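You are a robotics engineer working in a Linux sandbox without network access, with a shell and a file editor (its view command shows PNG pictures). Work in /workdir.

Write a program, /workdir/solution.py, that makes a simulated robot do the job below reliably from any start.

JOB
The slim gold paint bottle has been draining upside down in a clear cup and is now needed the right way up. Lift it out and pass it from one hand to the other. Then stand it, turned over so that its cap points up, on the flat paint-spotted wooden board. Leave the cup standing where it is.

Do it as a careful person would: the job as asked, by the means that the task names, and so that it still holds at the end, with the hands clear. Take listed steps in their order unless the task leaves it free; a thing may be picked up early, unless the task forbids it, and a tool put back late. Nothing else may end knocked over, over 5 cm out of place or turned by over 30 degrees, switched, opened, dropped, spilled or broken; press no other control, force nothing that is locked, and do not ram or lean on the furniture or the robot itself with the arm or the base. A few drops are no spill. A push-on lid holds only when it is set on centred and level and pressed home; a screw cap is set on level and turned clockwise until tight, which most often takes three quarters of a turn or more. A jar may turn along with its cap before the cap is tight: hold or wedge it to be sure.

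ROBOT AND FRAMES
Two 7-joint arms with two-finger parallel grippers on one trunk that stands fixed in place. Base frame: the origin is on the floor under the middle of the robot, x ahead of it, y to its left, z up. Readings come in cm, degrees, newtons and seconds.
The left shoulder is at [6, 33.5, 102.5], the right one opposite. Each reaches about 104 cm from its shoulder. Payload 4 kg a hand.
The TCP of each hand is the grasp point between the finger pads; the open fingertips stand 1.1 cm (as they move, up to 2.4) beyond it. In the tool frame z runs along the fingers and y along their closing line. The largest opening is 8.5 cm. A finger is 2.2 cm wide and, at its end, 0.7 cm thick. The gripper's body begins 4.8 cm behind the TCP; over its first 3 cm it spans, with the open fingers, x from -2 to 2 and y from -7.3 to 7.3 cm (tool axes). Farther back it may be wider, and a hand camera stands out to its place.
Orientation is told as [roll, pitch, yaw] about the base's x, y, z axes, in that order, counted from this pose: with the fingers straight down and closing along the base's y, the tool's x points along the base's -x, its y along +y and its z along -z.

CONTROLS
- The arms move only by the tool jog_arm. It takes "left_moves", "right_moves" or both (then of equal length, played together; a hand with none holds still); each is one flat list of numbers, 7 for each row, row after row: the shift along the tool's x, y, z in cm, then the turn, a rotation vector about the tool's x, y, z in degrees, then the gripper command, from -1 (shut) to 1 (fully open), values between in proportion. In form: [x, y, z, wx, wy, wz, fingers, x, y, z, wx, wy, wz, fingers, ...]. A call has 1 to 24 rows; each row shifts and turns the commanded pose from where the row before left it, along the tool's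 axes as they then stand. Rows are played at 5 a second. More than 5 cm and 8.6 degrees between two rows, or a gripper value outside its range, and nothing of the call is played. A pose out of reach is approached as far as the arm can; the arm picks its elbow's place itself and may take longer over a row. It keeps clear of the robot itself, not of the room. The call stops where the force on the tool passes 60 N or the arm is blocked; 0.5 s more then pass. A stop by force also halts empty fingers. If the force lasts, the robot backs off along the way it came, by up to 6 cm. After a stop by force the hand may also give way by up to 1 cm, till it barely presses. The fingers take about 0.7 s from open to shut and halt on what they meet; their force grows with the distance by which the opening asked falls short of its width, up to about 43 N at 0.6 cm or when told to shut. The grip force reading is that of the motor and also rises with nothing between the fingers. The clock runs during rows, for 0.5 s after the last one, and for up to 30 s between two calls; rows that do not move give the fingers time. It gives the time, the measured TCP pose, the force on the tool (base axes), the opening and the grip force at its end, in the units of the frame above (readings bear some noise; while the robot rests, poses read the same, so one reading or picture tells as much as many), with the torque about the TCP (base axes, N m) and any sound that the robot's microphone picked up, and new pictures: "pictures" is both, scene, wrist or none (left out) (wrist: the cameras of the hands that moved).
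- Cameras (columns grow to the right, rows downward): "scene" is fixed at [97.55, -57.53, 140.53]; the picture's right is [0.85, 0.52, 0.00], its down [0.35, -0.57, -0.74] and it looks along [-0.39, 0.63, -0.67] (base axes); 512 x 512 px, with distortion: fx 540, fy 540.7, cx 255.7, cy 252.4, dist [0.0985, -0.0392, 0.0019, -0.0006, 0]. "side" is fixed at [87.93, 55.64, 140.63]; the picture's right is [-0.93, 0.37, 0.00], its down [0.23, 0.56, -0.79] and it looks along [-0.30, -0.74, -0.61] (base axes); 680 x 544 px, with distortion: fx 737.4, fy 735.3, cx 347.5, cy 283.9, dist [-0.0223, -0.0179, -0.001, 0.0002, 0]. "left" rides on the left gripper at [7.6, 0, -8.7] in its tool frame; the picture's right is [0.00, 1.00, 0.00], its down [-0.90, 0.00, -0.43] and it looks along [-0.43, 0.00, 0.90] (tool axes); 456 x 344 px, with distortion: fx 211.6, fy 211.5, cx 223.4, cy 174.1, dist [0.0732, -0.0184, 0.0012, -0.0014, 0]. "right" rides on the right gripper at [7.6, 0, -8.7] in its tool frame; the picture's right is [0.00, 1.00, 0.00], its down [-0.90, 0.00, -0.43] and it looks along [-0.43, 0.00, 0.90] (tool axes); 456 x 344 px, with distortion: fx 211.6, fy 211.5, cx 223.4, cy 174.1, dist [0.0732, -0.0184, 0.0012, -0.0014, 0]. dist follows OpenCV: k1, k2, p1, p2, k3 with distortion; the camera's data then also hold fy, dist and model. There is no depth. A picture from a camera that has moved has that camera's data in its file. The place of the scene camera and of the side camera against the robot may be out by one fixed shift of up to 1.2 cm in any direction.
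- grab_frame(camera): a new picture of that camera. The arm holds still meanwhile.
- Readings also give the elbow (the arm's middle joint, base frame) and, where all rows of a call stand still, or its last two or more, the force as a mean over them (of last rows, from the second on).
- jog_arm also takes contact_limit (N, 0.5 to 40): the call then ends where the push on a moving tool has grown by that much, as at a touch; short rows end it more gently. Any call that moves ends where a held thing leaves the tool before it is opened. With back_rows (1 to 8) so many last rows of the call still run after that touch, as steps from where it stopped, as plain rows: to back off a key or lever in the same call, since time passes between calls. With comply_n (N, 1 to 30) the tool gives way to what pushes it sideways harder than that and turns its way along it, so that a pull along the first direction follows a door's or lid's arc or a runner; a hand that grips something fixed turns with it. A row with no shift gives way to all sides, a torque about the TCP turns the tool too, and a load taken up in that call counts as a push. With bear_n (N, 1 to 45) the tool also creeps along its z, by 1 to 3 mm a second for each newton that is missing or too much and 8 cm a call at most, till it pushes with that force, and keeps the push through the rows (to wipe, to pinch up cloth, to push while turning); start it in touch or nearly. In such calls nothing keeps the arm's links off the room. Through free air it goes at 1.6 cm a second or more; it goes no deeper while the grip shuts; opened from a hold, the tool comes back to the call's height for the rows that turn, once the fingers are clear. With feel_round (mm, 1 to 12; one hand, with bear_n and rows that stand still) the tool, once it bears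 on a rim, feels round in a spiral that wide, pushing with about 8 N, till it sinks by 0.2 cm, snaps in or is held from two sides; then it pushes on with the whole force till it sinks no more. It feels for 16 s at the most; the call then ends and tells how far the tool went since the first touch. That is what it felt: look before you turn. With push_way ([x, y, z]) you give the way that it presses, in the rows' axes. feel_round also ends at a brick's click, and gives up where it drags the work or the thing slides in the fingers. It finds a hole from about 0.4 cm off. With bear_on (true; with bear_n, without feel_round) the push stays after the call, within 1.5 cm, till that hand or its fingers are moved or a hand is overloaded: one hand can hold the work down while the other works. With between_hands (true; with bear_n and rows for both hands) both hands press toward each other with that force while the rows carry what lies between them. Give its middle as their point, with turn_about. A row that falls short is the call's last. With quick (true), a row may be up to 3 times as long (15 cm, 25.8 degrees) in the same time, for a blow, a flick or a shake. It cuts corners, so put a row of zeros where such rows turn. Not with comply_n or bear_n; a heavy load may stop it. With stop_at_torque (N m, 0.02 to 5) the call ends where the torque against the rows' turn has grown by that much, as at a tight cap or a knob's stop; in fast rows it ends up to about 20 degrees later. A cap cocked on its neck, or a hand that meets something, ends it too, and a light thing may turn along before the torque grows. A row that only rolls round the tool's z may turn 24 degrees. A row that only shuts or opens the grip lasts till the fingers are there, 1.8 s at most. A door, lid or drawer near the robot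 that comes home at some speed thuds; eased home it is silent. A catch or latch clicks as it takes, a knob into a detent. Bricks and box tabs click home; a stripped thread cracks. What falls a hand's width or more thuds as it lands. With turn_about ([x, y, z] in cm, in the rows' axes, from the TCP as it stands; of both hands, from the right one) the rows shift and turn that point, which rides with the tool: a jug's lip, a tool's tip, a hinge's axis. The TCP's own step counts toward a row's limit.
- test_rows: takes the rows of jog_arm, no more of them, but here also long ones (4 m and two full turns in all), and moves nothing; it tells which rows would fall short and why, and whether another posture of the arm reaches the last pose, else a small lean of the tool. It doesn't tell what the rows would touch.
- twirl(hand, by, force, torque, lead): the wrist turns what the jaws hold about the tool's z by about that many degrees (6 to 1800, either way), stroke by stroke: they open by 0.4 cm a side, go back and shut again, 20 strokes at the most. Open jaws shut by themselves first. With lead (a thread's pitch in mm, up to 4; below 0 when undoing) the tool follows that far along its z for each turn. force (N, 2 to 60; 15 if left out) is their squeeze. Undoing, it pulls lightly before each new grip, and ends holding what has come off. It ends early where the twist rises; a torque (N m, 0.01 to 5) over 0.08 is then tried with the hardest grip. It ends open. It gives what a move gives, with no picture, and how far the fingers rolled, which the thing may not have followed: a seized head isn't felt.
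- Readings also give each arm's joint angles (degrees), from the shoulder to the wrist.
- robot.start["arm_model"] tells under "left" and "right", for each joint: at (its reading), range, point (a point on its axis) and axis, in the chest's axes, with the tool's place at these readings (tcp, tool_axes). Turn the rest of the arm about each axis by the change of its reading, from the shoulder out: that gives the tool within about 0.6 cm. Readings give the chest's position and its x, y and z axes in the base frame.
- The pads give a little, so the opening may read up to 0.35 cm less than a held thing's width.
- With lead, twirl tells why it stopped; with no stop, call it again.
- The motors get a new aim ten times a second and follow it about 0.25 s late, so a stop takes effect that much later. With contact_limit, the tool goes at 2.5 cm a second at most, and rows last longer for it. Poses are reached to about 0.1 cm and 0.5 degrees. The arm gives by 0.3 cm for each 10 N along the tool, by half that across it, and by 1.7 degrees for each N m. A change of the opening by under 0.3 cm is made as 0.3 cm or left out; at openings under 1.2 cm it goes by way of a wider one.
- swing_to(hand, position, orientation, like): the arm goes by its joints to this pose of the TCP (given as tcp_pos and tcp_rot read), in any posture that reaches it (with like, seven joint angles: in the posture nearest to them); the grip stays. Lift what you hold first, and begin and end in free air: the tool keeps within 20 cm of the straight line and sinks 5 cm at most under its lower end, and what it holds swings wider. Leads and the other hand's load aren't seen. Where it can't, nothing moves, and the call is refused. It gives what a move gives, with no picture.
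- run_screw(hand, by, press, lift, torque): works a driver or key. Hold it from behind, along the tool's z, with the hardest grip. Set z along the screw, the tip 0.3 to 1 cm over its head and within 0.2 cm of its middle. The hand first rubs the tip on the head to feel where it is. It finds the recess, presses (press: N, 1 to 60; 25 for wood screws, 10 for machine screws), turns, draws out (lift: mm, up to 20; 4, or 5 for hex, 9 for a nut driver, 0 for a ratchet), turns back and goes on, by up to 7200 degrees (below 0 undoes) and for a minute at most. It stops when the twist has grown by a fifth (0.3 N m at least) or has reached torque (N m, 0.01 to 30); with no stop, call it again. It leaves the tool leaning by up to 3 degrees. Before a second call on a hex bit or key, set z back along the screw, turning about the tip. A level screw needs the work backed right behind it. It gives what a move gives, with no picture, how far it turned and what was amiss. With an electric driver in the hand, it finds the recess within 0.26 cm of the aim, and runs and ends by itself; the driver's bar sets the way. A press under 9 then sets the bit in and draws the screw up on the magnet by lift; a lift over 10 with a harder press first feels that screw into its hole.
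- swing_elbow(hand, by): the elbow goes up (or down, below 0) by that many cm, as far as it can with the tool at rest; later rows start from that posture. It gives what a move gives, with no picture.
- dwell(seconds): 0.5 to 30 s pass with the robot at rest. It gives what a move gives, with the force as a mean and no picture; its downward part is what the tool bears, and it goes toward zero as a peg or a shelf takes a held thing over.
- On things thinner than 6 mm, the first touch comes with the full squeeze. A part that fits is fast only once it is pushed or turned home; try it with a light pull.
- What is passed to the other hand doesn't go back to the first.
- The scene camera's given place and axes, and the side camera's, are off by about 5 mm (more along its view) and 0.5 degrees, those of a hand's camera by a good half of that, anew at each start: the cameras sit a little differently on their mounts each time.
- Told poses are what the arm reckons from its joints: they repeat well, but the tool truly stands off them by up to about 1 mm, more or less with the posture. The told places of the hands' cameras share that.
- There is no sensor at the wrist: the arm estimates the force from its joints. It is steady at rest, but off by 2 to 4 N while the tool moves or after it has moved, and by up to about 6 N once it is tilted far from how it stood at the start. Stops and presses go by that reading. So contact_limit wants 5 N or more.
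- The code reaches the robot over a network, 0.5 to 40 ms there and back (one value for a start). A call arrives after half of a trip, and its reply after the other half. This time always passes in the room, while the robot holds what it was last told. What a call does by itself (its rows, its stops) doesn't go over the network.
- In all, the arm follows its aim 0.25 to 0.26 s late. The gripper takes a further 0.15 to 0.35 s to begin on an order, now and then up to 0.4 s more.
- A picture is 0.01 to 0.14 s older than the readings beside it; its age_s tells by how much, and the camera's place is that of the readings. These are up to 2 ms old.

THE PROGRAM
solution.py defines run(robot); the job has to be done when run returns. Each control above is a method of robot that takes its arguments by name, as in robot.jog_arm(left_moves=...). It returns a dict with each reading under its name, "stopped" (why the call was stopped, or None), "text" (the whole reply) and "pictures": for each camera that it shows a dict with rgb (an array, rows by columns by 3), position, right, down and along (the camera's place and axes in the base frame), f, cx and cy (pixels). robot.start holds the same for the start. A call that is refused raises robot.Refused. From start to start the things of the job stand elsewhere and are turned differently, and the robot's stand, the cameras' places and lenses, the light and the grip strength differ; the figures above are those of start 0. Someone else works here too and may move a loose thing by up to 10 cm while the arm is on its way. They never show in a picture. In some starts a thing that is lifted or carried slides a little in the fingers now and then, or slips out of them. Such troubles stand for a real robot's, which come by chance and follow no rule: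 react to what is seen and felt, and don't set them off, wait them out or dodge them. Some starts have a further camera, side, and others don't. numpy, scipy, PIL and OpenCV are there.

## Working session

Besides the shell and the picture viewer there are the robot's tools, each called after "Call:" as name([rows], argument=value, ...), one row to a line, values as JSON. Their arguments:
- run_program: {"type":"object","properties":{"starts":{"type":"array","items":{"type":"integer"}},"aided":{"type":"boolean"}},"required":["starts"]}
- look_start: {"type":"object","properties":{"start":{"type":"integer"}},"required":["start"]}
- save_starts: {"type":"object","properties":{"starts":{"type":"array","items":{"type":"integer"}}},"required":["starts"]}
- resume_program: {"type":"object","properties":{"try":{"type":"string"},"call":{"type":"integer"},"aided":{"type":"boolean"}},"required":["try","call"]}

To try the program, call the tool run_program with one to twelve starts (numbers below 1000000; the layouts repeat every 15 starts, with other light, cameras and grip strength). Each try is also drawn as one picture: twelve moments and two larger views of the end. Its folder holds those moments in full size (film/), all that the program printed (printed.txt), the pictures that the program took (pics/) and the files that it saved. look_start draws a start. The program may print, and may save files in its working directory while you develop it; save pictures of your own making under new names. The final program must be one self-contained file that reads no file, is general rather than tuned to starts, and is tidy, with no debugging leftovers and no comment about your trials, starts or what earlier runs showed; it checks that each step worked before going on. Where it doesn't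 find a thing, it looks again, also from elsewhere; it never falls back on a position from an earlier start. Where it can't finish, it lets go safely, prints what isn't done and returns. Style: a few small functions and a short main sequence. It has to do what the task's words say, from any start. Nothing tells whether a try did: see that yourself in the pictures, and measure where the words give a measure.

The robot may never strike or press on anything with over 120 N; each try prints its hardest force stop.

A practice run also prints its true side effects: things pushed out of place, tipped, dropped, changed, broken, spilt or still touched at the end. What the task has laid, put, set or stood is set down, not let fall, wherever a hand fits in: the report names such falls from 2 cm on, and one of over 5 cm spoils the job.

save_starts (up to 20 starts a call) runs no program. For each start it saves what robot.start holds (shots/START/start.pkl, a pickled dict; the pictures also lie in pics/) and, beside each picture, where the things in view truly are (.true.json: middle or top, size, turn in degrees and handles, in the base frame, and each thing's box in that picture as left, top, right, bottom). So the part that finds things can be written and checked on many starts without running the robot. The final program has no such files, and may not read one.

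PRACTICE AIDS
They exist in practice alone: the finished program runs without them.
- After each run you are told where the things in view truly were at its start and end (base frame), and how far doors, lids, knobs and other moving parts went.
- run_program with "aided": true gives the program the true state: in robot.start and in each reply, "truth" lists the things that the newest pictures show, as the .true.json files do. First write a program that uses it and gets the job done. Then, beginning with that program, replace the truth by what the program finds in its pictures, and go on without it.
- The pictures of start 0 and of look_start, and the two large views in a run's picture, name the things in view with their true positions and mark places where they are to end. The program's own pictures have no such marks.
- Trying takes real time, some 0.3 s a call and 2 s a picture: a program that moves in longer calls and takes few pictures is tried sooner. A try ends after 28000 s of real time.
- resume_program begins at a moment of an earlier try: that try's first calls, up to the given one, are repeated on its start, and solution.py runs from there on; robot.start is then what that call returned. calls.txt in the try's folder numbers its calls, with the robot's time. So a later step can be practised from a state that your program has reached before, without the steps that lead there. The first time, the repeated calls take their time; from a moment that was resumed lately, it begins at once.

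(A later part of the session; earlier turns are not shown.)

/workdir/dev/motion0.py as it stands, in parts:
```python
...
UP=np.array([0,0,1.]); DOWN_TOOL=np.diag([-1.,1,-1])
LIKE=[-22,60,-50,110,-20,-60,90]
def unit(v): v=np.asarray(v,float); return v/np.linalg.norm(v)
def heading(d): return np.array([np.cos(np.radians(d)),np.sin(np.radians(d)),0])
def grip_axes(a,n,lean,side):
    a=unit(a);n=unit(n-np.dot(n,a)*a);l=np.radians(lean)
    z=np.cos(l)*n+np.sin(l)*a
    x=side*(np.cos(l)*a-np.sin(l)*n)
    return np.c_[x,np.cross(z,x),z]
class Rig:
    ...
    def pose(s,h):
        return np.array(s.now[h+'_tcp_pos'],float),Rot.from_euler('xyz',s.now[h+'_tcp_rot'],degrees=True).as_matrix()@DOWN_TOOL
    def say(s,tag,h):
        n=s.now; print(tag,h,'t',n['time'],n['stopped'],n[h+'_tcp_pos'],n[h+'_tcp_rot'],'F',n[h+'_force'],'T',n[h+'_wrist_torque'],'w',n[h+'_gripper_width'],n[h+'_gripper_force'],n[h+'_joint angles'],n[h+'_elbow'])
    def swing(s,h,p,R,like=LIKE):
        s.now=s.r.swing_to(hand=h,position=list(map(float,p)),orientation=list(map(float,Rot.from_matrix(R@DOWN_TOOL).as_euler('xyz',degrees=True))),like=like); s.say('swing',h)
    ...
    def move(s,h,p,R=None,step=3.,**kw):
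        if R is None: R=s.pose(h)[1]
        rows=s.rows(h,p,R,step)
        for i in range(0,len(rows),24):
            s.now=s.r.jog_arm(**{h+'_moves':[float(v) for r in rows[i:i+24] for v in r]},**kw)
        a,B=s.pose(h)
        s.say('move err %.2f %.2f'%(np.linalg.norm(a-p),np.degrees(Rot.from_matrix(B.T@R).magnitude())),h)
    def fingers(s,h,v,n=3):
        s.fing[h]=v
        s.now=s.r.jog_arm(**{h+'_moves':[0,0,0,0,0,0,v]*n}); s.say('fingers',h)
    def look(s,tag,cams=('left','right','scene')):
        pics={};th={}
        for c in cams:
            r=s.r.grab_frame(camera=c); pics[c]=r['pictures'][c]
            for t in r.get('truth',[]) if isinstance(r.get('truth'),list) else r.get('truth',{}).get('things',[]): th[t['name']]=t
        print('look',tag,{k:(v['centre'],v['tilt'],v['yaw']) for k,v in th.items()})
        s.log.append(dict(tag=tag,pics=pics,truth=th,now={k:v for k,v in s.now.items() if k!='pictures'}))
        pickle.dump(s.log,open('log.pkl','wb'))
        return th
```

```bash
cd /workdir; ls runs/002_start0 runs/002_start0/film; grep -v '^look\|^left_\|^right_\|^chest' runs/002_start0/printed.txt | cut -c1-330 | head -40; python3 - <<'E'
import pickle
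for e in pickle.load(open('/workdir/runs/002_start0/log.pkl','rb')):
    print(e['tag'],[(e['truth'][k]['centre'],e['truth'][k]['tilt']) for k in ('gold paint bottle','gold paint bottle cap') if k in e['truth']])
E
```

```text
runs/002_start0:
calls.txt
film
film.png
log.pkl
pics
printed.txt
solution.py

runs/002_start0/film:
00_0s.png
01_7s.png
02_12s.png
03_14s.png
04_17s.png
05_19s.png
06_26s.png
07_28s.png
08_32s.png
09_38s.png
10_44s.png
11_44s.png
[{'name': 'gold paint bottle', 'centre': [84.2, 13.8, 86.4], 'size': [4.4, 4.4, 15.5], 'yaw': -54.0, 'tilt': 172, 'foot_top_z': [78.3, 94.5]}, {'name': 'drying board', 'centre': [82.5, -16.5, 76.3], 'size': [14.0, 11.0, 0.6], 'yaw': -4.0, 'tilt': 0, 'foot_top_z': [76.0, 76.6]}, {'name': 'clear drip cup', 'centre': [85.0, 15.0, 8
swing left t 6.8 None [66.69, 22.33, 100.76] [-31.1, 73.5, 119.7] F [-0.2, -0.7, 0.0] T [-0.12, 0.01, 0.15] w 8.52 0.1 [-49.5, 59.7, -70.3, 124.2, 2.1, -37.5, 64.5] [28.7, 61.0, 124.2]
swing right t 12.3 None [62.5, -17.71, 108.88] [1.3, 75.1, -133.6] F [-0.6, -0.4, -1.1] T [0.28, -0.1, 0.01] w 8.52 0.0 [-57.6, 63.9, -92.2, 117.2, -47.5, -13.6, 110.7] [25.09, -65.29, 121.5]
time: 12.3
{'stopped': None, 'text': 'every row is in reach', 'every row is in reach': '', 'truth': [{'name': 'gold paint bottle', 'centre': [84.2, 13.8, 86.4], 'size': [4.4, 4.4, 15.5], 'yaw': -54.0, 'tilt': 172, 'foot_top_z': [78.3, 94.5]}, {'name': 'drying board', 'centre': [82.5, -16.5, 76.3], 'size': [14.0, 11.0, 0.6], 'yaw': -4.0, 't
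move err 0.06 0.25 left t 13.9 None [77.01, 16.91, 92.82] [-29.9, 73.5, 121.2] F [0.3, 0.1, 0.8] T [-0.05, 0.37, -0.02] w 8.52 0.0 [-33.2, 71.8, -61.7, 105.6, 6.3, -37.5, 65.3] [38.79, 55.5, 116.1]
move err 0.03 0.19 left t 15.3 None [83.82, 13.26, 90.93] [-31.2, 73.5, 120.0] F [0.4, -0.4, -0.1] T [-0.14, 0.1, 0.02] w 8.52 0.0 [-24.8, 76.1, -60.2, 90.5, 6.0, -31.6, 65.7] [42.59, 50.9, 113.09]
fingers left t 17.4 None [83.77, 13.31, 90.97] [-31.2, 73.4, 120.0] F [-0.8, -0.2, 0.0] T [-0.06, 0.11, 0.04] w 4.37 42.7 [-24.9, 76.0, -60.1, 90.6, 6.0, -31.6, 65.6] [42.6, 50.89, 113.2]
time: 17.4
left joints allow a turn about the tool's z of: [310.0, -350.0]
move err 0.07 0.21 left t 19.2 None [82.78, 11.82, 102.72] [-31.1, 73.4, 120.1] F [-0.2, -0.4, -0.4] T [-0.24, 0.09, -0.02] w 4.37 42.6 [-23.7, 60.4, -60.3, 91.3, -9.2, -25.6, 66.9] [38.91, 48.4, 123.71]
move err 0.12 0.33 left t 22.4 None [76.3, 8.06, 100.98] [90.1, -0.1, -142.3] F [-1.2, -1.2, -0.9] T [-0.2, 0.22, 0.06] w 4.37 42.3 [-35.5, 95.5, -92.0, 91.0, -28.1, -3.6, 33.5] [39.51, 58.3, 99.09]
move err 0.11 0.30 left t 26.4 None [76.23, -4.11, 97.19] [179.9, -75.0, 135.4] F [-0.2, -1.9, 0.6] T [-0.22, 0.25, 0.08] w 4.37 42.5 [-12.2, 126.4, -117.6, 87.0, 21.8, -13.7, -67.1] [39.09, 41.58, 78.01]
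move err 0.07 0.38 right t 28.0 None [70.75, -9.51, 105.72] [0.6, 74.7, -134.6] F [-1.9, -1.6, -1.0] T [0.4, -0.19, -0.01] w 8.52 0.0 [-39.0, 70.7, -87.7, 104.4, -44.0, -20.6, 112.2] [36.0, -58.71, 117.01]
move err 0.05 0.20 right t 29.8 None [76.19, -3.95, 103.72] [0.5, 75.1, -134.4] F [-1.3, -1.8, -1.6] T [0.39, -0.25, 0.09] w 8.52 0.0 [-28.3, 73.9, -83.7, 92.9, -42.2, -19.2, 113.1] [40.92, -52.99, 114.79]
fingers right t 32.0 None [76.22, -4.02, 103.73] [1.1, 75.0, -133.9] F [0.1, -2.3, -0.7] T [-0.15, -0.2, 0.2] w 4.32 42.0 [-28.3, 73.7, -83.6, 92.9, -42.3, -19.2, 113.1] [40.9, -52.99, 114.9]
fingers left t 33.9 None [76.17, -4.11, 97.27] [179.5, -74.7, 135.5] F [-1.3, -1.9, 1.4] T [-0.37, 0.28, 0.12] w 8.52 0.1 [-12.1, 126.6, -117.9, 86.8, 21.9, -13.0, -66.9] [39.0, 41.6, 77.81]
move err 0.13 0.24 left t 35.6 None [65.92, 6.27, 93.44] [-179.4, -75.0, 134.6] F [-1.0, -1.7, 0.3] T [-0.42, 0.12, 0.15] w 8.52 0.1 [-38.4, 126.0, -91.2, 109.1, 44.6, -21.4, -95.4] [32.2, 55.29, 78.27]
move err 0.07 0.30 right t 37.6 None [82.47, -16.47, 90.24] [-0.8, 75.2, -135.7] F [-1.4, 0.3, -0.4] T [0.29, -0.01, -0.22] w 4.32 42.1 [-36.3, 86.0, -73.4, 81.1, -32.5, 2.0, 116.1] [39.21, -58.61, 106.01]
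move err 0.89 0.23 right t 40.4 stopped in row 10 (right hand): the force on the tool changed by as much as was asked; the commanded pose now lies on the row's line, as far along as the tool got [82.57, -16.53, 86.19] [-0.8, 75.1, -135.8] F [-1.4, -0.2, 0.7] T [0.19, -0.02, -0.17] w 4.32 41.5 [-36.2, 91.5, -74.4, 79.7, -28.8, 1.
time: 40.4
right joints allow a turn about the tool's z of: [340.0, -160.0]
stopped in row 10 (right hand): the force on the tool changed by as much as was asked; the commanded pose now lies on the row's line, as far along as the tool got
fingers right t 42.1 None [82.51, -16.44, 86.15] [-0.9, 75.1, -135.9] F [-1.6, -0.2, -0.2] T [0.21, -0.06, -0.15] w 8.52 0.1 [-36.2, 91.6, -74.4, 79.9, -28.8, 1.5, 117.7] [39.39, -58.71, 101.89]
move err 0.07 0.48 right t 43.8 None [72.28, -26.75, 90.06] [1.0, 74.6, -134.1] F [-1.4, -1.1, -0.6] T [0.28, -0.09, -0.13] w 8.52 0.1 [-55.8, 85.2, -74.0, 99.1, -26.7, 2.6, 115.3] [28.69, -68.19, 106.6]
start [([84.2, 13.8, 86.4], 172), ([84.9, 14.8, 78.1], 172)]
far [([84.2, 13.8, 86.4], 172), ([84.9, 14.8, 78.1], 172)]
near [([84.2, 13.8, 86.4], 172), ([84.9, 14.8, 78.1], 172)]
around [([84.2, 13.8, 86.4], 172), ([84.9, 14.8, 78.1], 172)]
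gripped [([84.2, 13.7, 86.4], 172), ([84.9, 14.8, 78.1], 172)]
lifted [([83.2, 12.3, 98.2], 172), ([83.9, 13.3, 89.8], 172)]
half [([73.5, 4.3, 101.0], 90), ([68.4, -2.4, 101.0], 90)]
offered [([76.2, -4.2, 101.9], 1), ([76.2, -4.2, 110.3], 1)]
near2 [([76.2, -4.2, 101.9], 1), ([76.1, -4.2, 110.3], 1)]
around2 [([76.2, -4.2, 101.9], 1), ([76.2, -4.2, 110.3], 1)]
both [([76.2, -4.1, 101.9], 1), ([76.1, -4.0, 110.3], 1)]
passed [([76.2, -4.0, 101.9], 1), ([76.1, -4.0, 110.3], 1)]
above [([82.4, -16.5, 88.4], 0), ([82.4, -16.5, 96.8], 0)]
end [([82.5, -16.6, 84.3], 0), ([82.5, -16.6, 92.7], 0)]
```

View /workdir/runs/002_start0/film.png

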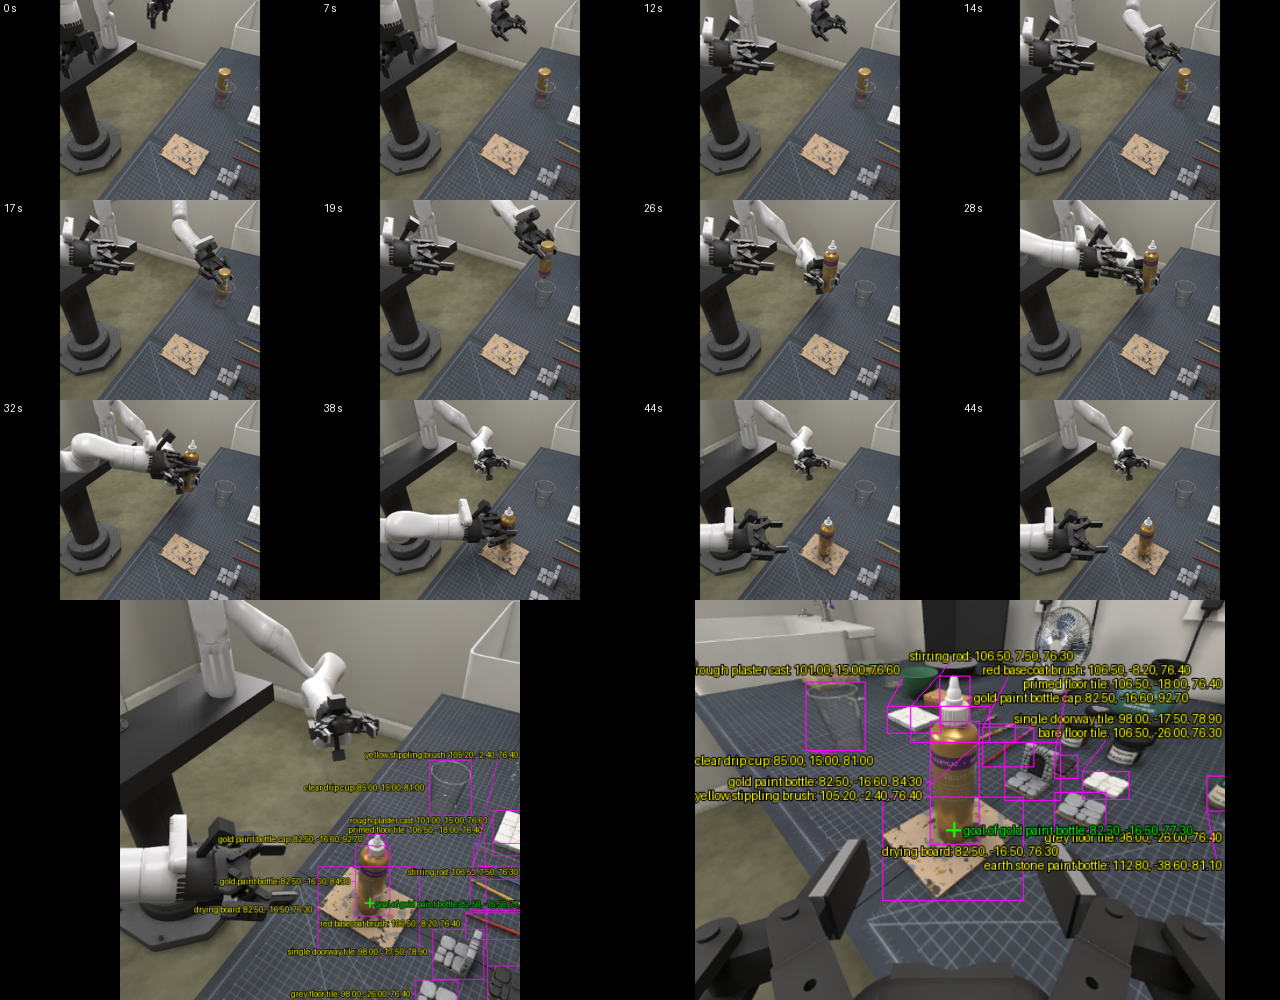

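```bash
cd /workdir; python3 - <<'E'
import pickle,cv2,numpy as np
L=pickle.load(open('/workdir/runs/002_start0/log.pkl','rb'))
sel=[('far','left'),('near','left'),('gripped','left'),('lifted','left'),('far','right'),('lifted','right'),('offered','left'),('offered','right'),('near2','right'),('both','right'),('passed','left'),('above','right')]
ims=[]
for t,c in sel:
    e=[e for e in L if e['tag']==t][0]
    im=e['pics'][c]['rgb'][...,::-1].copy(); cv2.putText(im,t+' '+c,(5,20),0,0.6,(0,0,255),2); ims.append(im)
cv2.imwrite('v.png',np.vstack([np.hstack(ims[r*4:r*4+4]) for r in range(3)]))
E
```

```text
(no output)
```

View /workdir/v.png

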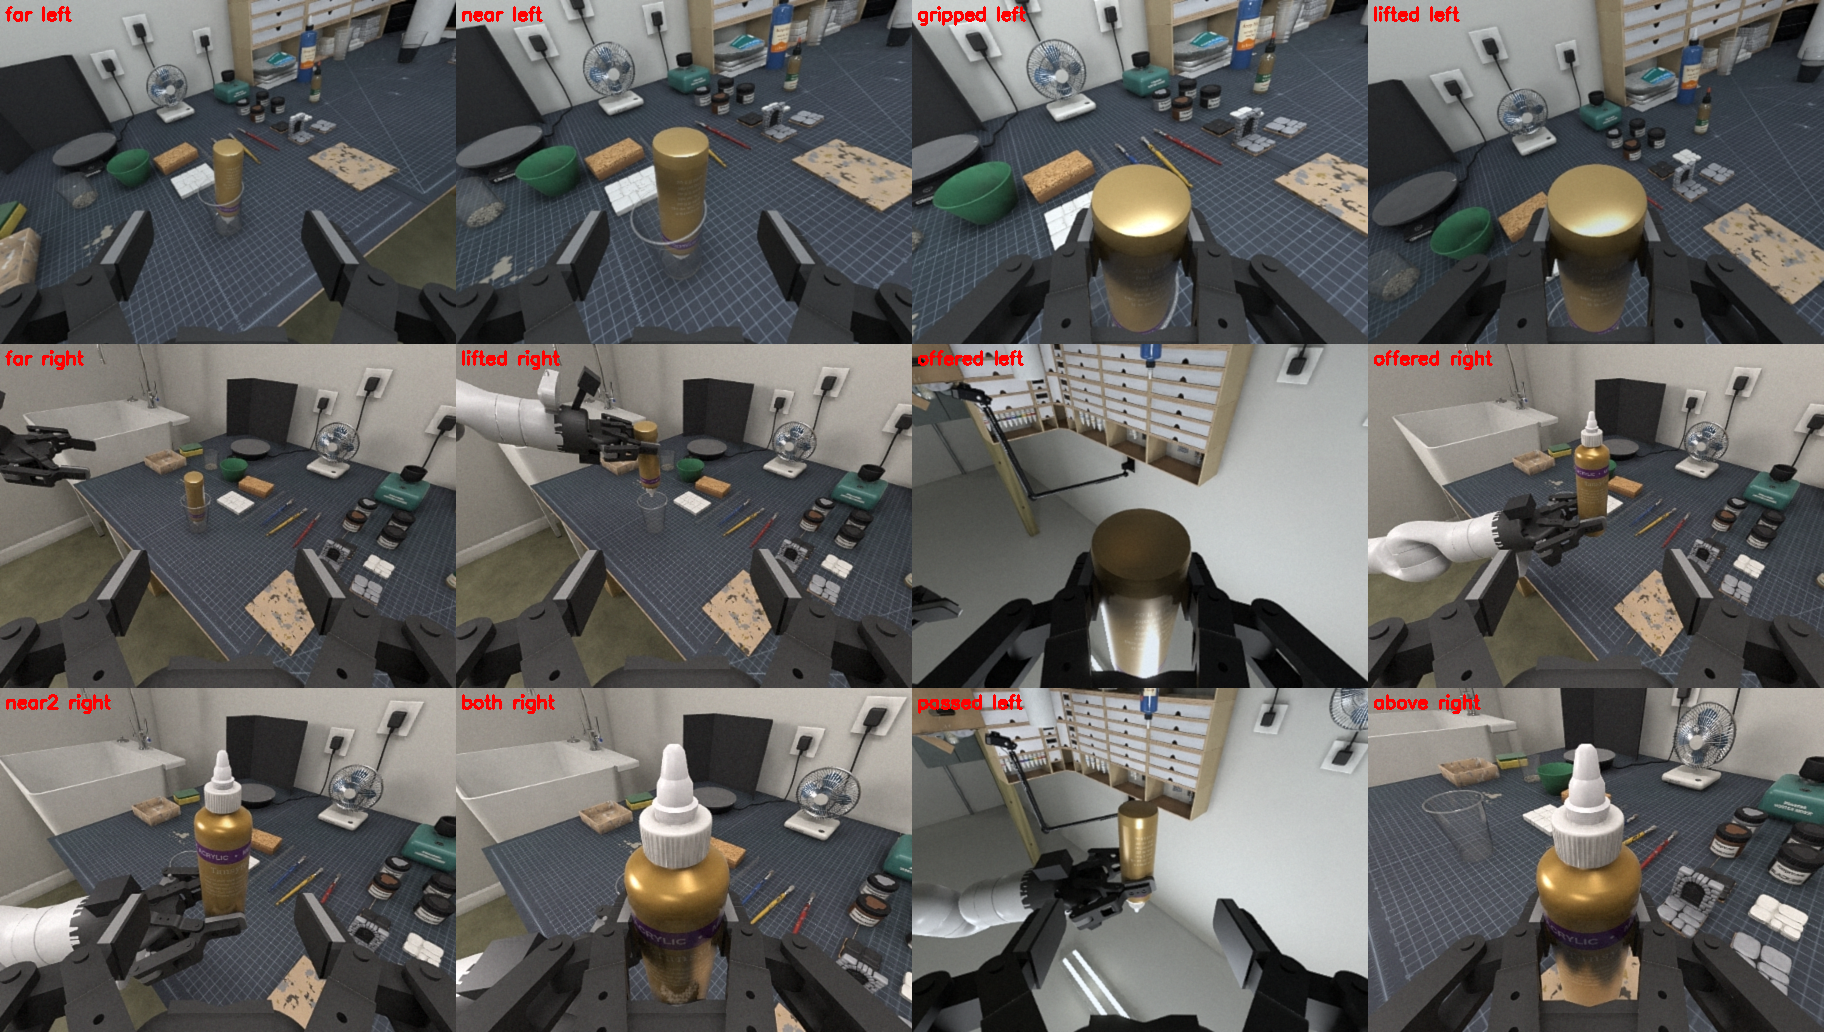

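```bash
cd /workdir; python3 - <<'E'
s=open('dev/motion0.py').read()
s=s.replace("LIKE=[-22,60,-50,110,-20,-60,90]","LIKE=[0,50,-10,110,0,-65,90]\nOUT=open('out.txt','w')\ndef P(*a): print(*a,file=OUT,flush=True)")
s=s.replace("n=s.now; print(","n=s.now; P(").replace("print('look',tag,{k:(v['centre'],v['tilt'],v['yaw']) for k,v in th.items()})","P('look',tag,[(k[-5:],v['centre'],v['tilt']) for k,v in th.items() if k.startswith(('gold','drying','clear drip'))])")
s=s.replace("        a,B=s.pose(h)\n","            if s.now['stopped']: P('TEXT',s.now['text'][-400:]); break\n        a,B=s.pose(h)\n")
open('dev/motion0.py','w').write(s)
E
cat dev/motion0.py > solution.py; cat >> solution.py <<'E'
def run(robot):
    g=Rig(robot); B='gold paint bottle'
    th=g.look('start',('scene',))
    c=np.array(th[B]['centre']); a=unit([0.7,1.0,-8.3]); base=c-7.75*a
    GL=grip_axes(a,heading(-30),12,-1); pg=base+3.2*a
    g.swing('left',pg-20*GL[:,2]+5*UP,GL)
    H=np.array([c[0]-4,-4,94.])
    GR=grip_axes(UP,heading(40),-12,1); pr=H+9.7*UP
    g.swing('right',pr-20*GR[:,2],GR)
    th=g.look('far'); pg=np.array(th[B]['centre'])-4.55*a
    g.move('left',pg-9*GL[:,2],GL); th=g.look('near'); pg=np.array(th[B]['centre'])-4.55*a
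    g.move('left',pg-9*GL[:,2],GL)
    g.move('left',pg,GL,step=2)
    g.fingers('left',-1); g.look('gripped',('left',))
    g.move('left',pg-13*a,GL,step=2); g.look('lifted')
    G1=grip_axes(-UP,heading(-35),12,-1)
    G2=grip_axes(UP,heading(-35),12,-1)
    g.move('left',H+7*UP,G1)
    g.now=robot.jog_arm(left_moves=[0,0,0,0,0,-15,-1]*12); g.say('roll','left')
    g.move('left',H+3.2*UP,G2); g.look('offered')
    g.move('right',pr-10*GR[:,2],GR); g.look('near2')
    g.move('right',pr,GR,step=2)
    g.fingers('right',-1); g.look('both',('right',))
    g.fingers('left',1)
    g.move('left',H+3.2*UP-15*G2[:,2],G2); th=g.look('passed')
    b=np.array(th['drying board']['centre'])
    GR=grip_axes(UP,heading(25),-12,1)
    g.move('right',np.r_[b[:2],76.6+9.7+4],GR); th=g.look('above')
    b=np.array(th['drying board']['centre'])
    g.move('right',np.r_[b[:2],76.6+9.7+4],GR)
    g.move('right',np.r_[b[:2],76.6+9.7-1],GR,step=0.5,contact_limit=6)
    g.fingers('right',1)
    g.move('right',g.pose('right')[0]-15*GR[:,2],GR); g.look('end')
E
```

```text
(no output)
```

Call:
run_program(starts=[1,2,3,4,5,6,7,8,9,10,11,12], aided=true)

```text
start 1: the program ran to its end; ended at 49 s after 47 calls; force stops 0; side effects: none; picture: runs/003_start1/film.png
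truly, at the start (base frame, cm): gold paint bottle middle [79.2, 13.8, 86.4], turned -54.0 degrees; drying board middle [74.3, -15.1, 76.3], turned -106.0 degrees
truly, at the end (base frame, cm): gold paint bottle middle [74.4, -15.1, 84.3], turned -16.0 degrees; drying board middle [74.3, -15.1, 76.3], turned -106.0 degrees; gold paint bottle cap middle [74.4, -15.1, 92.7], turned -16.0 degrees; clear drip cup middle [80.0, 15.0, 81.0], turned -90.0 degrees; grey floor tile middle [93.0, -26.0, 76.4], turned -85.0 degrees; single doorway tile middle [93.0, -17.5, 78.9], turned -90.0 degrees; rough plaster cast middle [96.0, 15.0, 76.6], turned -90.0 degrees; stirring rod middle [101.5, 7.5, 76.3], turned 0.0 degrees; primed floor tile middle [101.5, -18.0, 76.4], turned -89.0 degrees; bare floor tile middle [101.5, -26.0, 76.3], turned -93.0 degrees; yellow stippling brush middle [100.2, -2.4, 76.4], turned -6.0 degrees; blue mop brush middle [102.2, 2.2, 76.4], turned 1.0 degrees

start 2: the program ran to its end; ended at 46 s after 47 calls; force stops 0; side effects: none; picture: runs/003_start2/film.png
truly, at the start (base frame, cm): gold paint bottle middle [79.2, 8.8, 86.4], turned -54.0 degrees; drying board middle [75.9, -19.0, 76.3], turned 82.0 degrees
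truly, at the end (base frame, cm): gold paint bottle middle [75.9, -18.9, 84.3], turned -25.0 degrees; drying board middle [75.9, -19.0, 76.3], turned 82.0 degrees; gold paint bottle cap middle [75.9, -18.9, 92.7], turned -25.0 degrees; clear drip cup middle [80.0, 10.0, 81.0], turned -90.0 degrees; single doorway tile middle [93.0, -22.5, 78.9], turned -90.0 degrees; grey floor tile middle [93.0, -31.0, 76.4], turned -85.0 degrees; rough plaster cast middle [96.0, 10.0, 76.6], turned -90.0 degrees; primed floor tile middle [101.5, -23.0, 76.4], turned -89.0 degrees; bare floor tile middle [101.5, -31.0, 76.3], turned -93.0 degrees; stirring rod middle [101.5, 2.5, 76.3], turned 0.0 degrees; red basecoat brush middle [101.5, -13.2, 76.4], turned 5.0 degrees; yellow stippling brush middle [100.2, -7.4, 76.4], turned -6.0 degrees; blue mop brush middle [102.2, -2.8, 76.4], turned 1.0 degrees

start 3: the program ran to its end; ended at 46 s after 47 calls; force stops 0; side effects: none; picture: runs/003_start3/film.png
truly, at the start (base frame, cm): gold paint bottle middle [74.2, 3.8, 86.4], turned -54.0 degrees; drying board middle [65.3, -18.9, 76.3], turned 167.0 degrees; clear drip cup middle [75.0, 5.0, 81.0], turned -90.0 degrees; gold paint bottle cap middle [74.9, 4.8, 78.1], turned -54.0 degrees
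truly, at the end (base frame, cm): gold paint bottle middle [65.3, -18.9, 84.3], turned -25.0 degrees; drying board middle [65.3, -18.9, 76.3], turned 167.0 degrees; gold paint bottle cap middle [65.3, -18.9, 92.7], turned -25.0 degrees; clear drip cup middle [75.0, 5.0, 81.0], turned -90.0 degrees; single doorway tile middle [88.0, -27.5, 78.9], turned -90.0 degrees; grey floor tile middle [88.0, -36.0, 76.4], turned -85.0 degrees; rough plaster cast middle [91.0, 5.0, 76.6], turned -90.0 degrees; stirring rod middle [96.5, -2.5, 76.3], turned 0.0 degrees; primed floor tile middle [96.5, -28.0, 76.4], turned -89.0 degrees; red basecoat brush middle [96.5, -18.2, 76.4], turned 5.0 degrees; yellow stippling brush middle [95.2, -12.4, 76.4], turned -6.0 degrees; bare floor tile middle [96.5, -36.0, 76.3], turned -93.0 degrees

start 4: the program ran to its end; ended at 49 s after 47 calls; force stops 0; side effects: none; picture: runs/003_start4/film.png
truly, at the start (base frame, cm): gold paint bottle middle [79.2, 8.8, 86.4], turned -54.0 degrees; drying board middle [71.5, -17.8, 76.3], turned -55.0 degrees; clear drip cup middle [80.0, 10.0, 81.0], turned -90.0 degrees; gold paint bottle cap middle [79.9, 9.8, 78.1], turned -54.0 degrees
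truly, at the end (base frame, cm): gold paint bottle middle [71.5, -17.9, 84.3], turned -21.0 degrees; drying board middle [71.5, -17.8, 76.3], turned -55.0 degrees; gold paint bottle cap middle [71.5, -17.9, 92.7], turned -21.0 degrees; clear drip cup middle [80.0, 10.0, 81.0], turned -90.0 degrees; rough plaster cast middle [96.0, 10.0, 76.6], turned -90.0 degrees; single doorway tile middle [93.0, -22.5, 78.9], turned -90.0 degrees; grey floor tile middle [93.0, -31.0, 76.4], turned -85.0 degrees; stirring rod middle [101.5, 2.5, 76.3], turned 0.0 degrees; yellow stippling brush middle [100.2, -7.4, 76.4], turned -6.0 degrees; blue mop brush middle [102.2, -2.8, 76.4], turned 1.0 degrees

start 5: the program ran to its end; ended at 49 s after 47 calls; force stops 0; side effects: none; picture: runs/003_start5/film.png
truly, at the start (base frame, cm): gold paint bottle middle [84.2, 8.8, 86.4], turned -54.0 degrees; drying board middle [85.5, -15.2, 76.3], turned -96.0 degrees
truly, at the end (base frame, cm): gold paint bottle middle [85.5, -15.2, 84.3], turned -22.0 degrees; drying board middle [85.5, -15.2, 76.3], turned -96.0 degrees; gold paint bottle cap middle [85.5, -15.2, 92.7], turned -22.0 degrees; clear drip cup middle [85.0, 10.0, 81.0], turned -90.0 degrees; single doorway tile middle [98.0, -22.5, 78.9], turned -90.0 degrees; grey floor tile middle [98.0, -31.0, 76.4], turned -85.0 degrees; primed floor tile middle [106.5, -23.0, 76.4], turned -89.0 degrees; rough plaster cast middle [101.0, 10.0, 76.6], turned -90.0 degrees; bare floor tile middle [106.5, -31.0, 76.3], turned -93.0 degrees; red basecoat brush middle [106.5, -13.2, 76.4], turned 5.0 degrees; yellow stippling brush middle [105.2, -7.4, 76.4], turned -6.0 degrees; stirring rod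 middle [106.5, 2.5, 76.3], turned 0.0 degrees; blue mop brush middle [107.2, -2.8, 76.4], turned 1.0 degrees

start 6: the program ran to its end; ended at 45 s after 47 calls; force stops 0; side effects: none; picture: runs/003_start6/film.png
truly, at the start (base frame, cm): gold paint bottle middle [84.2, 8.8, 86.4], turned -54.0 degrees; drying board middle [75.1, -7.5, 76.3], turned 111.0 degrees
truly, at the end (base frame, cm): gold paint bottle middle [75.2, -7.6, 84.3], turned -21.0 degrees; drying board middle [75.1, -7.5, 76.3], turned 111.0 degrees; gold paint bottle cap middle [75.2, -7.6, 92.7], turned -21.0 degrees; clear drip cup middle [85.0, 10.0, 81.0], turned -90.0 degrees; rough plaster cast middle [101.0, 10.0, 76.6], turned -90.0 degrees; single doorway tile middle [98.0, -22.5, 78.9], turned -90.0 degrees; grey floor tile middle [98.0, -31.0, 76.4], turned -85.0 degrees; stirring rod middle [106.5, 2.5, 76.3], turned 0.0 degrees; yellow stippling brush middle [105.2, -7.4, 76.4], turned -6.0 degrees; blue mop brush middle [107.2, -2.8, 76.4], turned 1.0 degrees

start 7: the program ran to its end; ended at 50 s after 47 calls; force stops 0; side effects: none; picture: runs/003_start7/film.png
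truly, at the start (base frame, cm): gold paint bottle middle [74.2, 13.8, 86.4], turned -54.0 degrees; drying board middle [71.5, -25.5, 76.3], turned 32.0 degrees
truly, at the end (base frame, cm): gold paint bottle middle [71.6, -25.4, 84.3], turned -25.0 degrees; drying board middle [71.5, -25.5, 76.3], turned 32.0 degrees; gold paint bottle cap middle [71.6, -25.4, 92.7], turned -25.0 degrees; clear drip cup middle [75.0, 15.0, 81.0], turned -90.0 degrees; grey floor tile middle [88.0, -26.0, 76.4], turned -85.0 degrees; single doorway tile middle [88.0, -17.5, 78.9], turned -90.0 degrees; rough plaster cast middle [91.0, 15.0, 76.6], turned -90.0 degrees; bare floor tile middle [96.5, -26.0, 76.3], turned -93.0 degrees; stirring rod middle [96.5, 7.5, 76.3], turned 0.0 degrees; primed floor tile middle [96.5, -18.0, 76.4], turned -89.0 degrees; yellow stippling brush middle [95.2, -2.4, 76.4], turned -6.0 degrees; blue mop brush middle [97.2, 2.2, 76.4], turned 1.0 degrees

start 8: the program ran to its end; ended at 47 s after 47 calls; force stops 0; side effects: none; picture: runs/003_start8/film.png
truly, at the start (base frame, cm): gold paint bottle middle [74.2, 8.8, 86.4], turned -54.0 degrees; drying board middle [64.0, -6.1, 76.3], turned 139.0 degrees; clear drip cup middle [75.0, 10.0, 81.0], turned -90.0 degrees; gold paint bottle cap middle [74.9, 9.8, 78.1], turned -54.0 degrees
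truly, at the end (base frame, cm): gold paint bottle middle [64.1, -6.1, 84.3], turned -25.0 degrees; drying board middle [64.0, -6.1, 76.3], turned 139.0 degrees; gold paint bottle cap middle [64.1, -6.1, 92.7], turned -25.0 degrees; clear drip cup middle [75.0, 10.0, 81.0], turned -90.0 degrees; rough plaster cast middle [91.0, 10.0, 76.6], turned -90.0 degrees; single doorway tile middle [88.0, -22.5, 78.9], turned -90.0 degrees; grey floor tile middle [88.0, -31.0, 76.4], turned -85.0 degrees; stirring rod middle [96.5, 2.5, 76.3], turned 0.0 degrees; yellow stippling brush middle [95.2, -7.4, 76.4], turned -6.0 degrees; blue mop brush middle [97.2, -2.8, 76.4], turned 1.0 degrees

start 9: the program ran to its end; ended at 50 s after 47 calls; force stops 0; side effects: none; picture: runs/003_start9/film.png
truly, at the start (base frame, cm): gold paint bottle middle [74.2, 3.9, 86.4], turned -54.0 degrees; drying board middle [74.0, -31.3, 76.3], turned -150.0 degrees; clear drip cup middle [75.0, 5.0, 81.0], turned -90.0 degrees; gold paint bottle cap middle [74.9, 4.8, 78.1], turned -54.0 degrees
truly, at the end (base frame, cm): gold paint bottle middle [74.1, -31.4, 84.3], turned -24.0 degrees; drying board middle [74.0, -31.3, 76.3], turned -150.0 degrees; gold paint bottle cap middle [74.1, -31.4, 92.7], turned -24.0 degrees; clear drip cup middle [75.0, 5.0, 81.0], turned -90.0 degrees; grey floor tile middle [88.0, -36.0, 76.4], turned -85.0 degrees; single doorway tile middle [88.0, -27.5, 78.9], turned -90.0 degrees; rough plaster cast middle [91.0, 5.0, 76.6], turned -90.0 degrees; bare floor tile middle [96.5, -36.0, 76.3], turned -93.0 degrees; primed floor tile middle [96.5, -28.0, 76.4], turned -89.0 degrees; stirring rod middle [96.5, -2.5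, 76.3], turned 0.0 degrees; earth stone paint bottle cap middle [102.8, -48.6, 87.0], turned -98.0 degrees; red basecoat brush middle [96.5, -18.2, 76.4], turned 5.0 degrees; earth stone paint bottle middle [102.8, -48.6, 81.1], turned -98.0 degrees

start 10: the program ran to its end; ended at 49 s after 47 calls; force stops 0; side effects: none; picture: runs/003_start10/film.png
truly, at the start (base frame, cm): gold paint bottle middle [79.2, 13.8, 86.4], turned -54.0 degrees; drying board middle [71.6, -12.6, 76.3], turned -10.0 degrees
truly, at the end (base frame, cm): gold paint bottle middle [71.5, -12.5, 84.3], turned -16.0 degrees; drying board middle [71.6, -12.6, 76.3], turned -10.0 degrees; gold paint bottle cap middle [71.5, -12.5, 92.7], turned -16.0 degrees; clear drip cup middle [80.0, 15.0, 81.0], turned -90.0 degrees; single doorway tile middle [93.0, -17.5, 78.9], turned -90.0 degrees; grey floor tile middle [93.0, -26.0, 76.4], turned -85.0 degrees; rough plaster cast middle [96.0, 15.0, 76.6], turned -90.0 degrees; stirring rod middle [101.5, 7.5, 76.3], turned 0.0 degrees; yellow stippling brush middle [100.2, -2.4, 76.4], turned -6.0 degrees; blue mop brush middle [102.2, 2.2, 76.4], turned 1.0 degrees

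start 11: the program ran to its end; ended at 48 s after 47 calls; force stops 0; side effects: none; picture: runs/003_start11/film.png
truly, at the start (base frame, cm): gold paint bottle middle [79.2, 8.8, 86.4], turned -54.0 degrees; drying board middle [72.9, -2.7, 76.3], turned 95.0 degrees; clear drip cup middle [80.0, 10.0, 81.0], turned -90.0 degrees; gold paint bottle cap middle [79.9, 9.8, 78.1], turned -54.0 degrees
truly, at the end (base frame, cm): gold paint bottle middle [73.0, -2.7, 84.3], turned -25.0 degrees; drying board middle [72.9, -2.7, 76.3], turned 95.0 degrees; gold paint bottle cap middle [73.0, -2.7, 92.7], turned -25.0 degrees; clear drip cup middle [80.0, 10.0, 81.0], turned -90.0 degrees; rough plaster cast middle [96.0, 10.0, 76.6], turned -90.0 degrees; single doorway tile middle [93.0, -22.5, 78.9], turned -90.0 degrees; grey floor tile middle [93.0, -31.0, 76.4], turned -85.0 degrees; stirring rod middle [101.5, 2.5, 76.3], turned 0.0 degrees; yellow stippling brush middle [100.2, -7.4, 76.4], turned -6.0 degrees; blue mop brush middle [102.2, -2.8, 76.4], turned 1.0 degrees

start 12: the program ran to its end; ended at 50 s after 47 calls; force stops 0; side effects: none; picture: runs/003_start12/film.png
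truly, at the start (base frame, cm): gold paint bottle middle [84.2, 8.8, 86.4], turned -54.0 degrees; drying board middle [74.9, -23.0, 76.3], turned 78.0 degrees
truly, at the end (base frame, cm): gold paint bottle middle [74.7, -22.9, 84.3], turned -12.0 degrees; drying board middle [74.9, -23.0, 76.3], turned 78.0 degrees; gold paint bottle cap middle [74.7, -22.9, 92.7], turned -12.0 degrees; clear drip cup middle [85.0, 10.0, 81.0], turned -90.0 degrees; rough plaster cast middle [101.0, 10.0, 76.6], turned -90.0 degrees; grey floor tile middle [98.0, -31.0, 76.4], turned -85.0 degrees; single doorway tile middle [98.0, -22.5, 78.9], turned -90.0 degrees; stirring rod middle [106.5, 2.5, 76.3], turned 0.0 degrees; yellow stippling brush middle [105.2, -7.4, 76.4], turned -6.0 degrees; blue mop brush middle [107.2, -2.8, 76.4], turned 1.0 degrees
```

```bash
cd /workdir; cat > dev/inhand.py <<'E'
import pickle,sys,glob,numpy as np
from scipy.spatial.transform import Rotation as Rot
for d in sorted(glob.glob(sys.argv[1]),key=lambda s:int(s.split('start')[1])):
    L=pickle.load(open(d+'/log.pkl','rb')); o=[]
    for e in L:
        h={'gripped':'left','lifted':'left','offered':'left','near2':'left','both':'right','passed':'right','above':'right'}.get(e['tag'])
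        t=e['truth'].get('gold paint bottle')
        if h and t:
            R=Rot.from_euler('xyz',e['now'][h+'_tcp_rot'],degrees=True).as_matrix()@np.diag([-1,1,-1])
            v=R.T@(np.array(t['centre'])-e['now'][h+'_tcp_pos'])
            o.append('%s %.1f,%.1f t%d'%(e['tag'][:3],v[0],v[2],t['tilt']))
    print(d[5:],' | '.join(o), 'grip',L[3]['now']['left_gripper_force'])
E
python3 dev/inhand.py 'runs/003_*'; grep -v look runs/003_start5/out.txt | sed 's/ F .* w / w /' | cut -c1-220; grep -h '^roll' runs/003_*/out.txt | sed 's/.* w //'
```

```text
003_start1 gri -4.5,1.1 t171 | lif -4.5,1.1 t172 | off -4.4,1.1 t0 | nea -4.4,1.0 t0 | bot -1.8,0.5 t0 | pas -1.8,0.5 t0 | abo -1.9,0.5 t0 grip 28.3
003_start2 gri -4.5,0.9 t172 | lif -4.4,1.0 t172 | off -4.5,1.0 t0 | nea -4.5,1.0 t0 | bot -1.8,0.4 t0 | pas -1.9,0.5 t0 | abo -1.8,0.4 t0 grip 36.9
003_start3 gri -4.5,0.8 t172 | lif -4.5,1.0 t172 | off -4.5,0.9 t1 | nea -4.5,0.9 t1 | bot -1.9,0.4 t0 | pas -1.8,0.3 t0 | abo -1.9,0.4 t1 grip 35.6
003_start4 gri -4.4,0.8 t172 | lif -4.4,0.8 t172 | off -4.4,0.8 t0 | nea -4.4,0.8 t0 | bot -2.0,0.4 t0 | pas -2.0,0.4 t0 | abo -2.0,0.4 t1 grip 25.8
003_start5 gri -4.3,0.9 t172 | lif -4.3,1.0 t171 | off -4.4,1.0 t0 | nea -4.3,1.0 t0 | bot -2.0,0.6 t0 | pas -2.0,0.5 t0 | abo -2.0,0.5 t0 grip 30.6
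003_start6 gri -4.5,1.0 t172 | lif -4.5,1.0 t172 | off -4.5,0.9 t1 | nea -4.5,1.0 t1 | bot -1.9,0.5 t1 | pas -1.9,0.5 t1 | abo -1.9,0.5 t1 grip 39.0
003_start7 gri -4.4,1.0 t172 | lif -4.4,0.9 t172 | off -4.4,0.9 t0 | nea -4.4,1.0 t0 | bot -1.9,0.5 t0 | pas -1.9,0.5 t0 | abo -1.9,0.5 t0 grip 27.5
003_start8 gri -4.4,1.0 t172 | lif -4.4,0.9 t173 | off -4.4,1.0 t1 | nea -4.4,1.0 t1 | bot -1.9,0.6 t1 | pas -1.9,0.6 t1 | abo -1.9,0.6 t0 grip 40.8
003_start9 gri -4.4,1.0 t172 | lif -4.4,1.0 t172 | off -4.6,1.0 t0 | nea -4.6,1.0 t0 | bot -1.8,0.4 t0 | pas -1.7,0.5 t1 | abo -1.8,0.4 t1 grip 44.0
003_start10 gri -4.5,1.0 t172 | lif -4.5,1.0 t172 | off -4.5,0.9 t1 | nea -4.5,0.9 t0 | bot -1.9,0.4 t0 | pas -1.9,0.3 t0 | abo -1.9,0.3 t1 grip 21.4
003_start11 gri -4.4,0.9 t172 | lif -4.5,0.9 t172 | off -4.4,0.9 t0 | nea -4.4,1.0 t0 | bot -2.0,0.6 t0 | pas -1.9,0.5 t1 | abo -2.0,0.6 t0 grip 39.0
003_start12 gri -4.5,0.9 t172 | lif -4.5,0.8 t172 | off -4.7,0.8 t0 | nea -4.6,0.8 t0 | bot -1.8,0.3 t1 | pas -1.8,0.4 t1 | abo -1.9,0.3 t1 grip 32.8
swing left t 7.4 None [66.57, 17.52, 99.77] [-37.0, 75.9, 113.8] w 8.51 0.0 [-33.7, 51.2, -51.8, 125.9, 14.3, -50.7, 41.8] [32.6, 51.61, 129.19]
swing right t 13.7 None [65.22, -16.57, 107.82] [-0.6, 77.8, -140.4] w 8.51 0.0 [-51.1, 54.3, -76.9, 118.0, 11.2, -20.3, 45.0] [26.41, -59.99, 127.49]
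move err 0.08 0.34 left t 15.3 None [76.03, 12.45, 92.57] [-36.3, 76.3, 114.4] w 8.51 0.1 [-21.6, 65.1, -46.7, 107.1, 15.3, -48.1, 44.4] [40.98, 47.7, 120.61]
move err 0.14 0.51 left t 16.2 None [76.07, 12.46, 92.78] [-37.7, 75.9, 113.6] w 8.51 0.1 [-21.1, 64.5, -46.4, 107.3, 14.1, -48.6, 44.8] [41.0, 47.3, 121.0]
move err 0.14 0.18 left t 17.8 None [83.79, 8.27, 90.77] [-37.4, 75.9, 113.4] w 8.51 0.0 [-13.6, 70.3, -44.9, 89.1, 14.9, -39.1, 43.0] [44.2, 42.9, 117.11]
fingers left t 20.3 None [83.79, 8.26, 90.78] [-36.1, 76.2, 114.6] w 4.36 30.6 [-13.7, 70.4, -45.1, 89.1, 15.0, -39.0, 42.7] [44.22, 43.02, 117.01]
move err 0.04 0.34 left t 22.2 None [82.74, 6.69, 103.73] [-37.0, 75.7, 113.7] w 4.36 30.9 [-12.5, 54.6, -46.2, 90.2, 2.2, -29.5, 44.0] [39.1, 41.12, 127.19]
move err 0.08 0.12 left t 23.7 None [80.24, -3.95, 101.05] [0.3, 77.9, 145.3] w 4.32 29.3 [-3.7, 59.1, -47.3, 86.8, -0.5, -29.9, 40.4] [41.68, 36.09, 124.51]
roll left t 26.9 None [80.19, -4.01, 101.04] [-0.4, -78.2, -34.6] w 4.32 29.8 [-8.6, 102.0, -114.8, 86.8, -25.2, -50.9, -46.1] [46.61, 40.61, 94.3]
move err 0.02 0.31 left t 28.5 None [80.22, -3.99, 97.19] [-179.3, -78.2, 144.5] w 4.32 29.6 [-5.2, 126.1, -123.7, 84.4, 21.2, -25.3, -61.0] [40.0, 37.7, 78.11]
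move err 0.20 0.45 right t 30.7 None [72.67, -10.42, 105.92] [1.7, 78.1, -138.6] w 8.51 0.1 [-34.8, 57.0, -68.0, 105.5, 9.4, -22.0, 45.6] [34.19, -53.71, 125.89]
move err 0.07 0.35 right t 32.7 None [80.18, -3.95, 103.65] [-1.6, 78.1, -141.5] w 8.51 0.0 [-21.0, 62.8, -62.1, 88.8, 8.8, -18.1, 45.8] [40.4, -47.17, 122.18]
fingers right t 35.1 None [80.19, -4.0, 103.66] [-0.8, 78.1, -140.7] w 4.36 30.7 [-21.1, 62.7, -62.1, 88.8, 8.9, -17.9, 45.8] [40.28, -47.2, 122.31]
fingers left t 36.9 None [80.22, -3.99, 97.21] [180.0, -78.1, 144.9] w 8.48 0.1 [-5.4, 126.0, -123.6, 84.3, 21.0, -24.9, -60.9] [40.1, 37.79, 78.19]
move err 0.10 0.11 left t 38.6 None [68.11, 4.37, 94.03] [-179.8, -78.1, 144.8] w 8.48 0.2 [-28.9, 126.1, -95.4, 111.1, 31.7, -39.5, -78.4] [35.49, 50.7, 78.19]
move err 0.06 0.16 right t 40.6 None [85.49, -15.19, 90.36] [-0.3, 78.1, -155.4] w 4.36 30.8 [-23.8, 76.1, -55.9, 88.6, 11.8, -34.8, 48.6] [42.89, -50.12, 113.1]
move err 0.15 0.22 right t 42.3 None [85.56, -15.06, 90.32] [-0.4, 78.0, -155.6] w 4.36 30.4 [-23.5, 76.0, -55.8, 88.4, 11.5, -34.7, 48.6] [43.0, -50.01, 113.21]
TEXT 2, -55.5, 87.0, 17.3, -35.9, 47.5]
right_elbow: [43.59, -50.49, 109.42]
right joints allow a turn about the tool's z of: [330.0, -300.0]
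chest position: [-0.0, 0.01, 102.48]
chest axes: [[1.0, 0.0, 0.0], [0.0, 1.0, 0.0], [0.0, 0.0, 1.0]]
stopped in row 11 (right hand): the force on the tool changed by as much as was asked; the commanded pose now lies on the row's line, as far along as the tool got
move err 1.05 0.50 right t 45.1 stopped in row 11 (right hand): the force on the tool changed by as much as was asked; the commanded pose now lies on the row's line, as far along as the tool got [85.52, -15.27, 86.35] [-
fingers right t 46.8 None [85.42, -15.22, 86.3] [1.0, 78.0, -153.7] w 8.51 0.1 [-23.7, 80.9, -55.1, 87.2, 16.9, -36.0, 47.7] [43.58, -50.41, 109.72]
move err 0.09 0.18 right t 48.6 None [72.08, -21.4, 89.49] [0.7, 77.9, -154.3] w 8.51 0.0 [-37.6, 73.5, -54.9, 116.2, 17.5, -50.1, 49.7] [37.4, -58.2, 114.89]
4.33 27.9 [-8.5, 105.1, -116.9, 97.1, -21.2, -60.1, -47.9] [46.11, 40.49, 92.11]
4.29 19.1 [-8.9, 104.4, -116.1, 96.9, -21.7, -59.6, -49.2] [46.2, 40.79, 92.59]
4.36 38.3 [-6.8, 108.0, -121.9, 96.9, -21.5, -61.8, -42.6] [45.71, 39.19, 90.0]
4.24 29.3 [-8.3, 102.4, -115.4, 86.7, -25.0, -51.3, -45.6] [46.61, 40.4, 93.99]
4.37 37.6 [-6.6, 108.0, -121.9, 96.8, -21.0, -61.9, -43.0] [45.79, 39.11, 89.98]
4.37 35.8 [-7.6, 107.6, -118.9, 106.2, -19.2, -69.1, -48.9] [45.69, 39.81, 90.29]
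4.32 24.0 [-6.7, 107.9, -121.6, 97.0, -21.1, -62.0, -43.0] [45.8, 39.2, 90.1]
4.32 29.8 [-8.6, 102.0, -114.8, 86.8, -25.2, -50.9, -46.1] [46.61, 40.61, 94.3]
4.32 37.7 [-8.4, 102.1, -115.2, 86.6, -25.8, -51.2, -45.3] [46.61, 40.49, 94.23]
4.4 27.5 [-4.8, 111.3, -124.9, 106.3, -18.1, -71.6, -43.1] [45.11, 37.8, 87.7]
4.39 40.2 [-8.5, 105.9, -116.3, 106.3, -18.8, -68.5, -51.9] [46.01, 40.41, 91.5]
4.35 43.3 [-7.7, 107.6, -118.8, 106.2, -18.7, -68.8, -49.2] [45.69, 39.9, 90.31]
```

```bash
cd /workdir; cat > dev/vis0.py <<'E'
import pickle,cv2,numpy as np
def project(cam,P):
    d=P-cam['position']; z=d@cam['along']; z=np.where(z>1,z,np.nan)
    x,y=d@cam['right']/z,d@cam['down']/z
    k1,k2,p1,p2,k3=cam['dist']; r=x*x+y*y; g=1+r*(k1+r*(k2+r*k3))
    return cam['f']*(x*g+2*p1*x*y+p2*(r+2*x*x))+cam['cx'],cam['fy']*(y*g+p1*(r+2*y*y)+2*p2*x*y)+cam['cy']
E
python3 - <<'E'
import sys; sys.path.insert(0,'/workdir/dev')
from vis0 import *
ims=[]
for run,tag,c in [('003_start1','end','right'),('003_start5','near2','right'),('003_start8','offered','right'),('003_start3','near2','right'),('003_start10','passed','left')]:
    e=[e for e in pickle.load(open(f'/workdir/runs/{run}/log.pkl','rb')) if e['tag']==tag][0]
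    cam=e['pics'][c]; b=np.array(e['truth']['gold paint bottle']['centre'])-[0,0,7.75]
    v=b-cam['position']; side=np.cross(v,[0,0,1]); side/=np.linalg.norm(side)
    S,W=np.meshgrid(np.arange(19.5,-2,-0.025),np.arange(-3.5,3.5,0.025),indexing='ij')
    u,w=project(cam,b+S[...,None]*[0,0,1]+W[...,None]*side)
    im=cv2.remap(cam['rgb'][...,::-1].copy(),u.astype('f'),w.astype('f'),cv2.INTER_CUBIC)
    for s in range(0,20):
        y=int((19.5-s)*40); cv2.line(im,(0,y),(30,y),(0,255,0)); cv2.putText(im,str(s),(2,y-2),0,0.4,(0,255,0))
    ims.append(im)
cv2.imwrite('/workdir/v.png',np.hstack(ims))
ims=[]
for run,tag,c in [('003_start1','far','left'),('003_start4','near','left'),('003_start8','offered','right'),('003_start3','near2','right'),('003_start10','passed','left'),('003_start6','end','right'),('003_start11','far','right'),('003_start12','above','right')]:
    e=[e for e in pickle.load(open(f'/workdir/runs/{run}/log.pkl','rb')) if e['tag']==tag][0]
    L=np.log(cv2.GaussianBlur(e['pics'][c]['rgb'].astype('f'),(0,0),0.8)+12)
    y=(L[...,0]+L[...,1])/2-L[...,2]
    ims.append(cv2.applyColorMap(np.clip((y+0.4)/1.4*255,0,255).astype('u1'),cv2.COLORMAP_TURBO))
cv2.imwrite('/workdir/v2.png',np.vstack([np.hstack(ims[:4]),np.hstack(ims[4:])]))
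E
```

```text
(no output)
```

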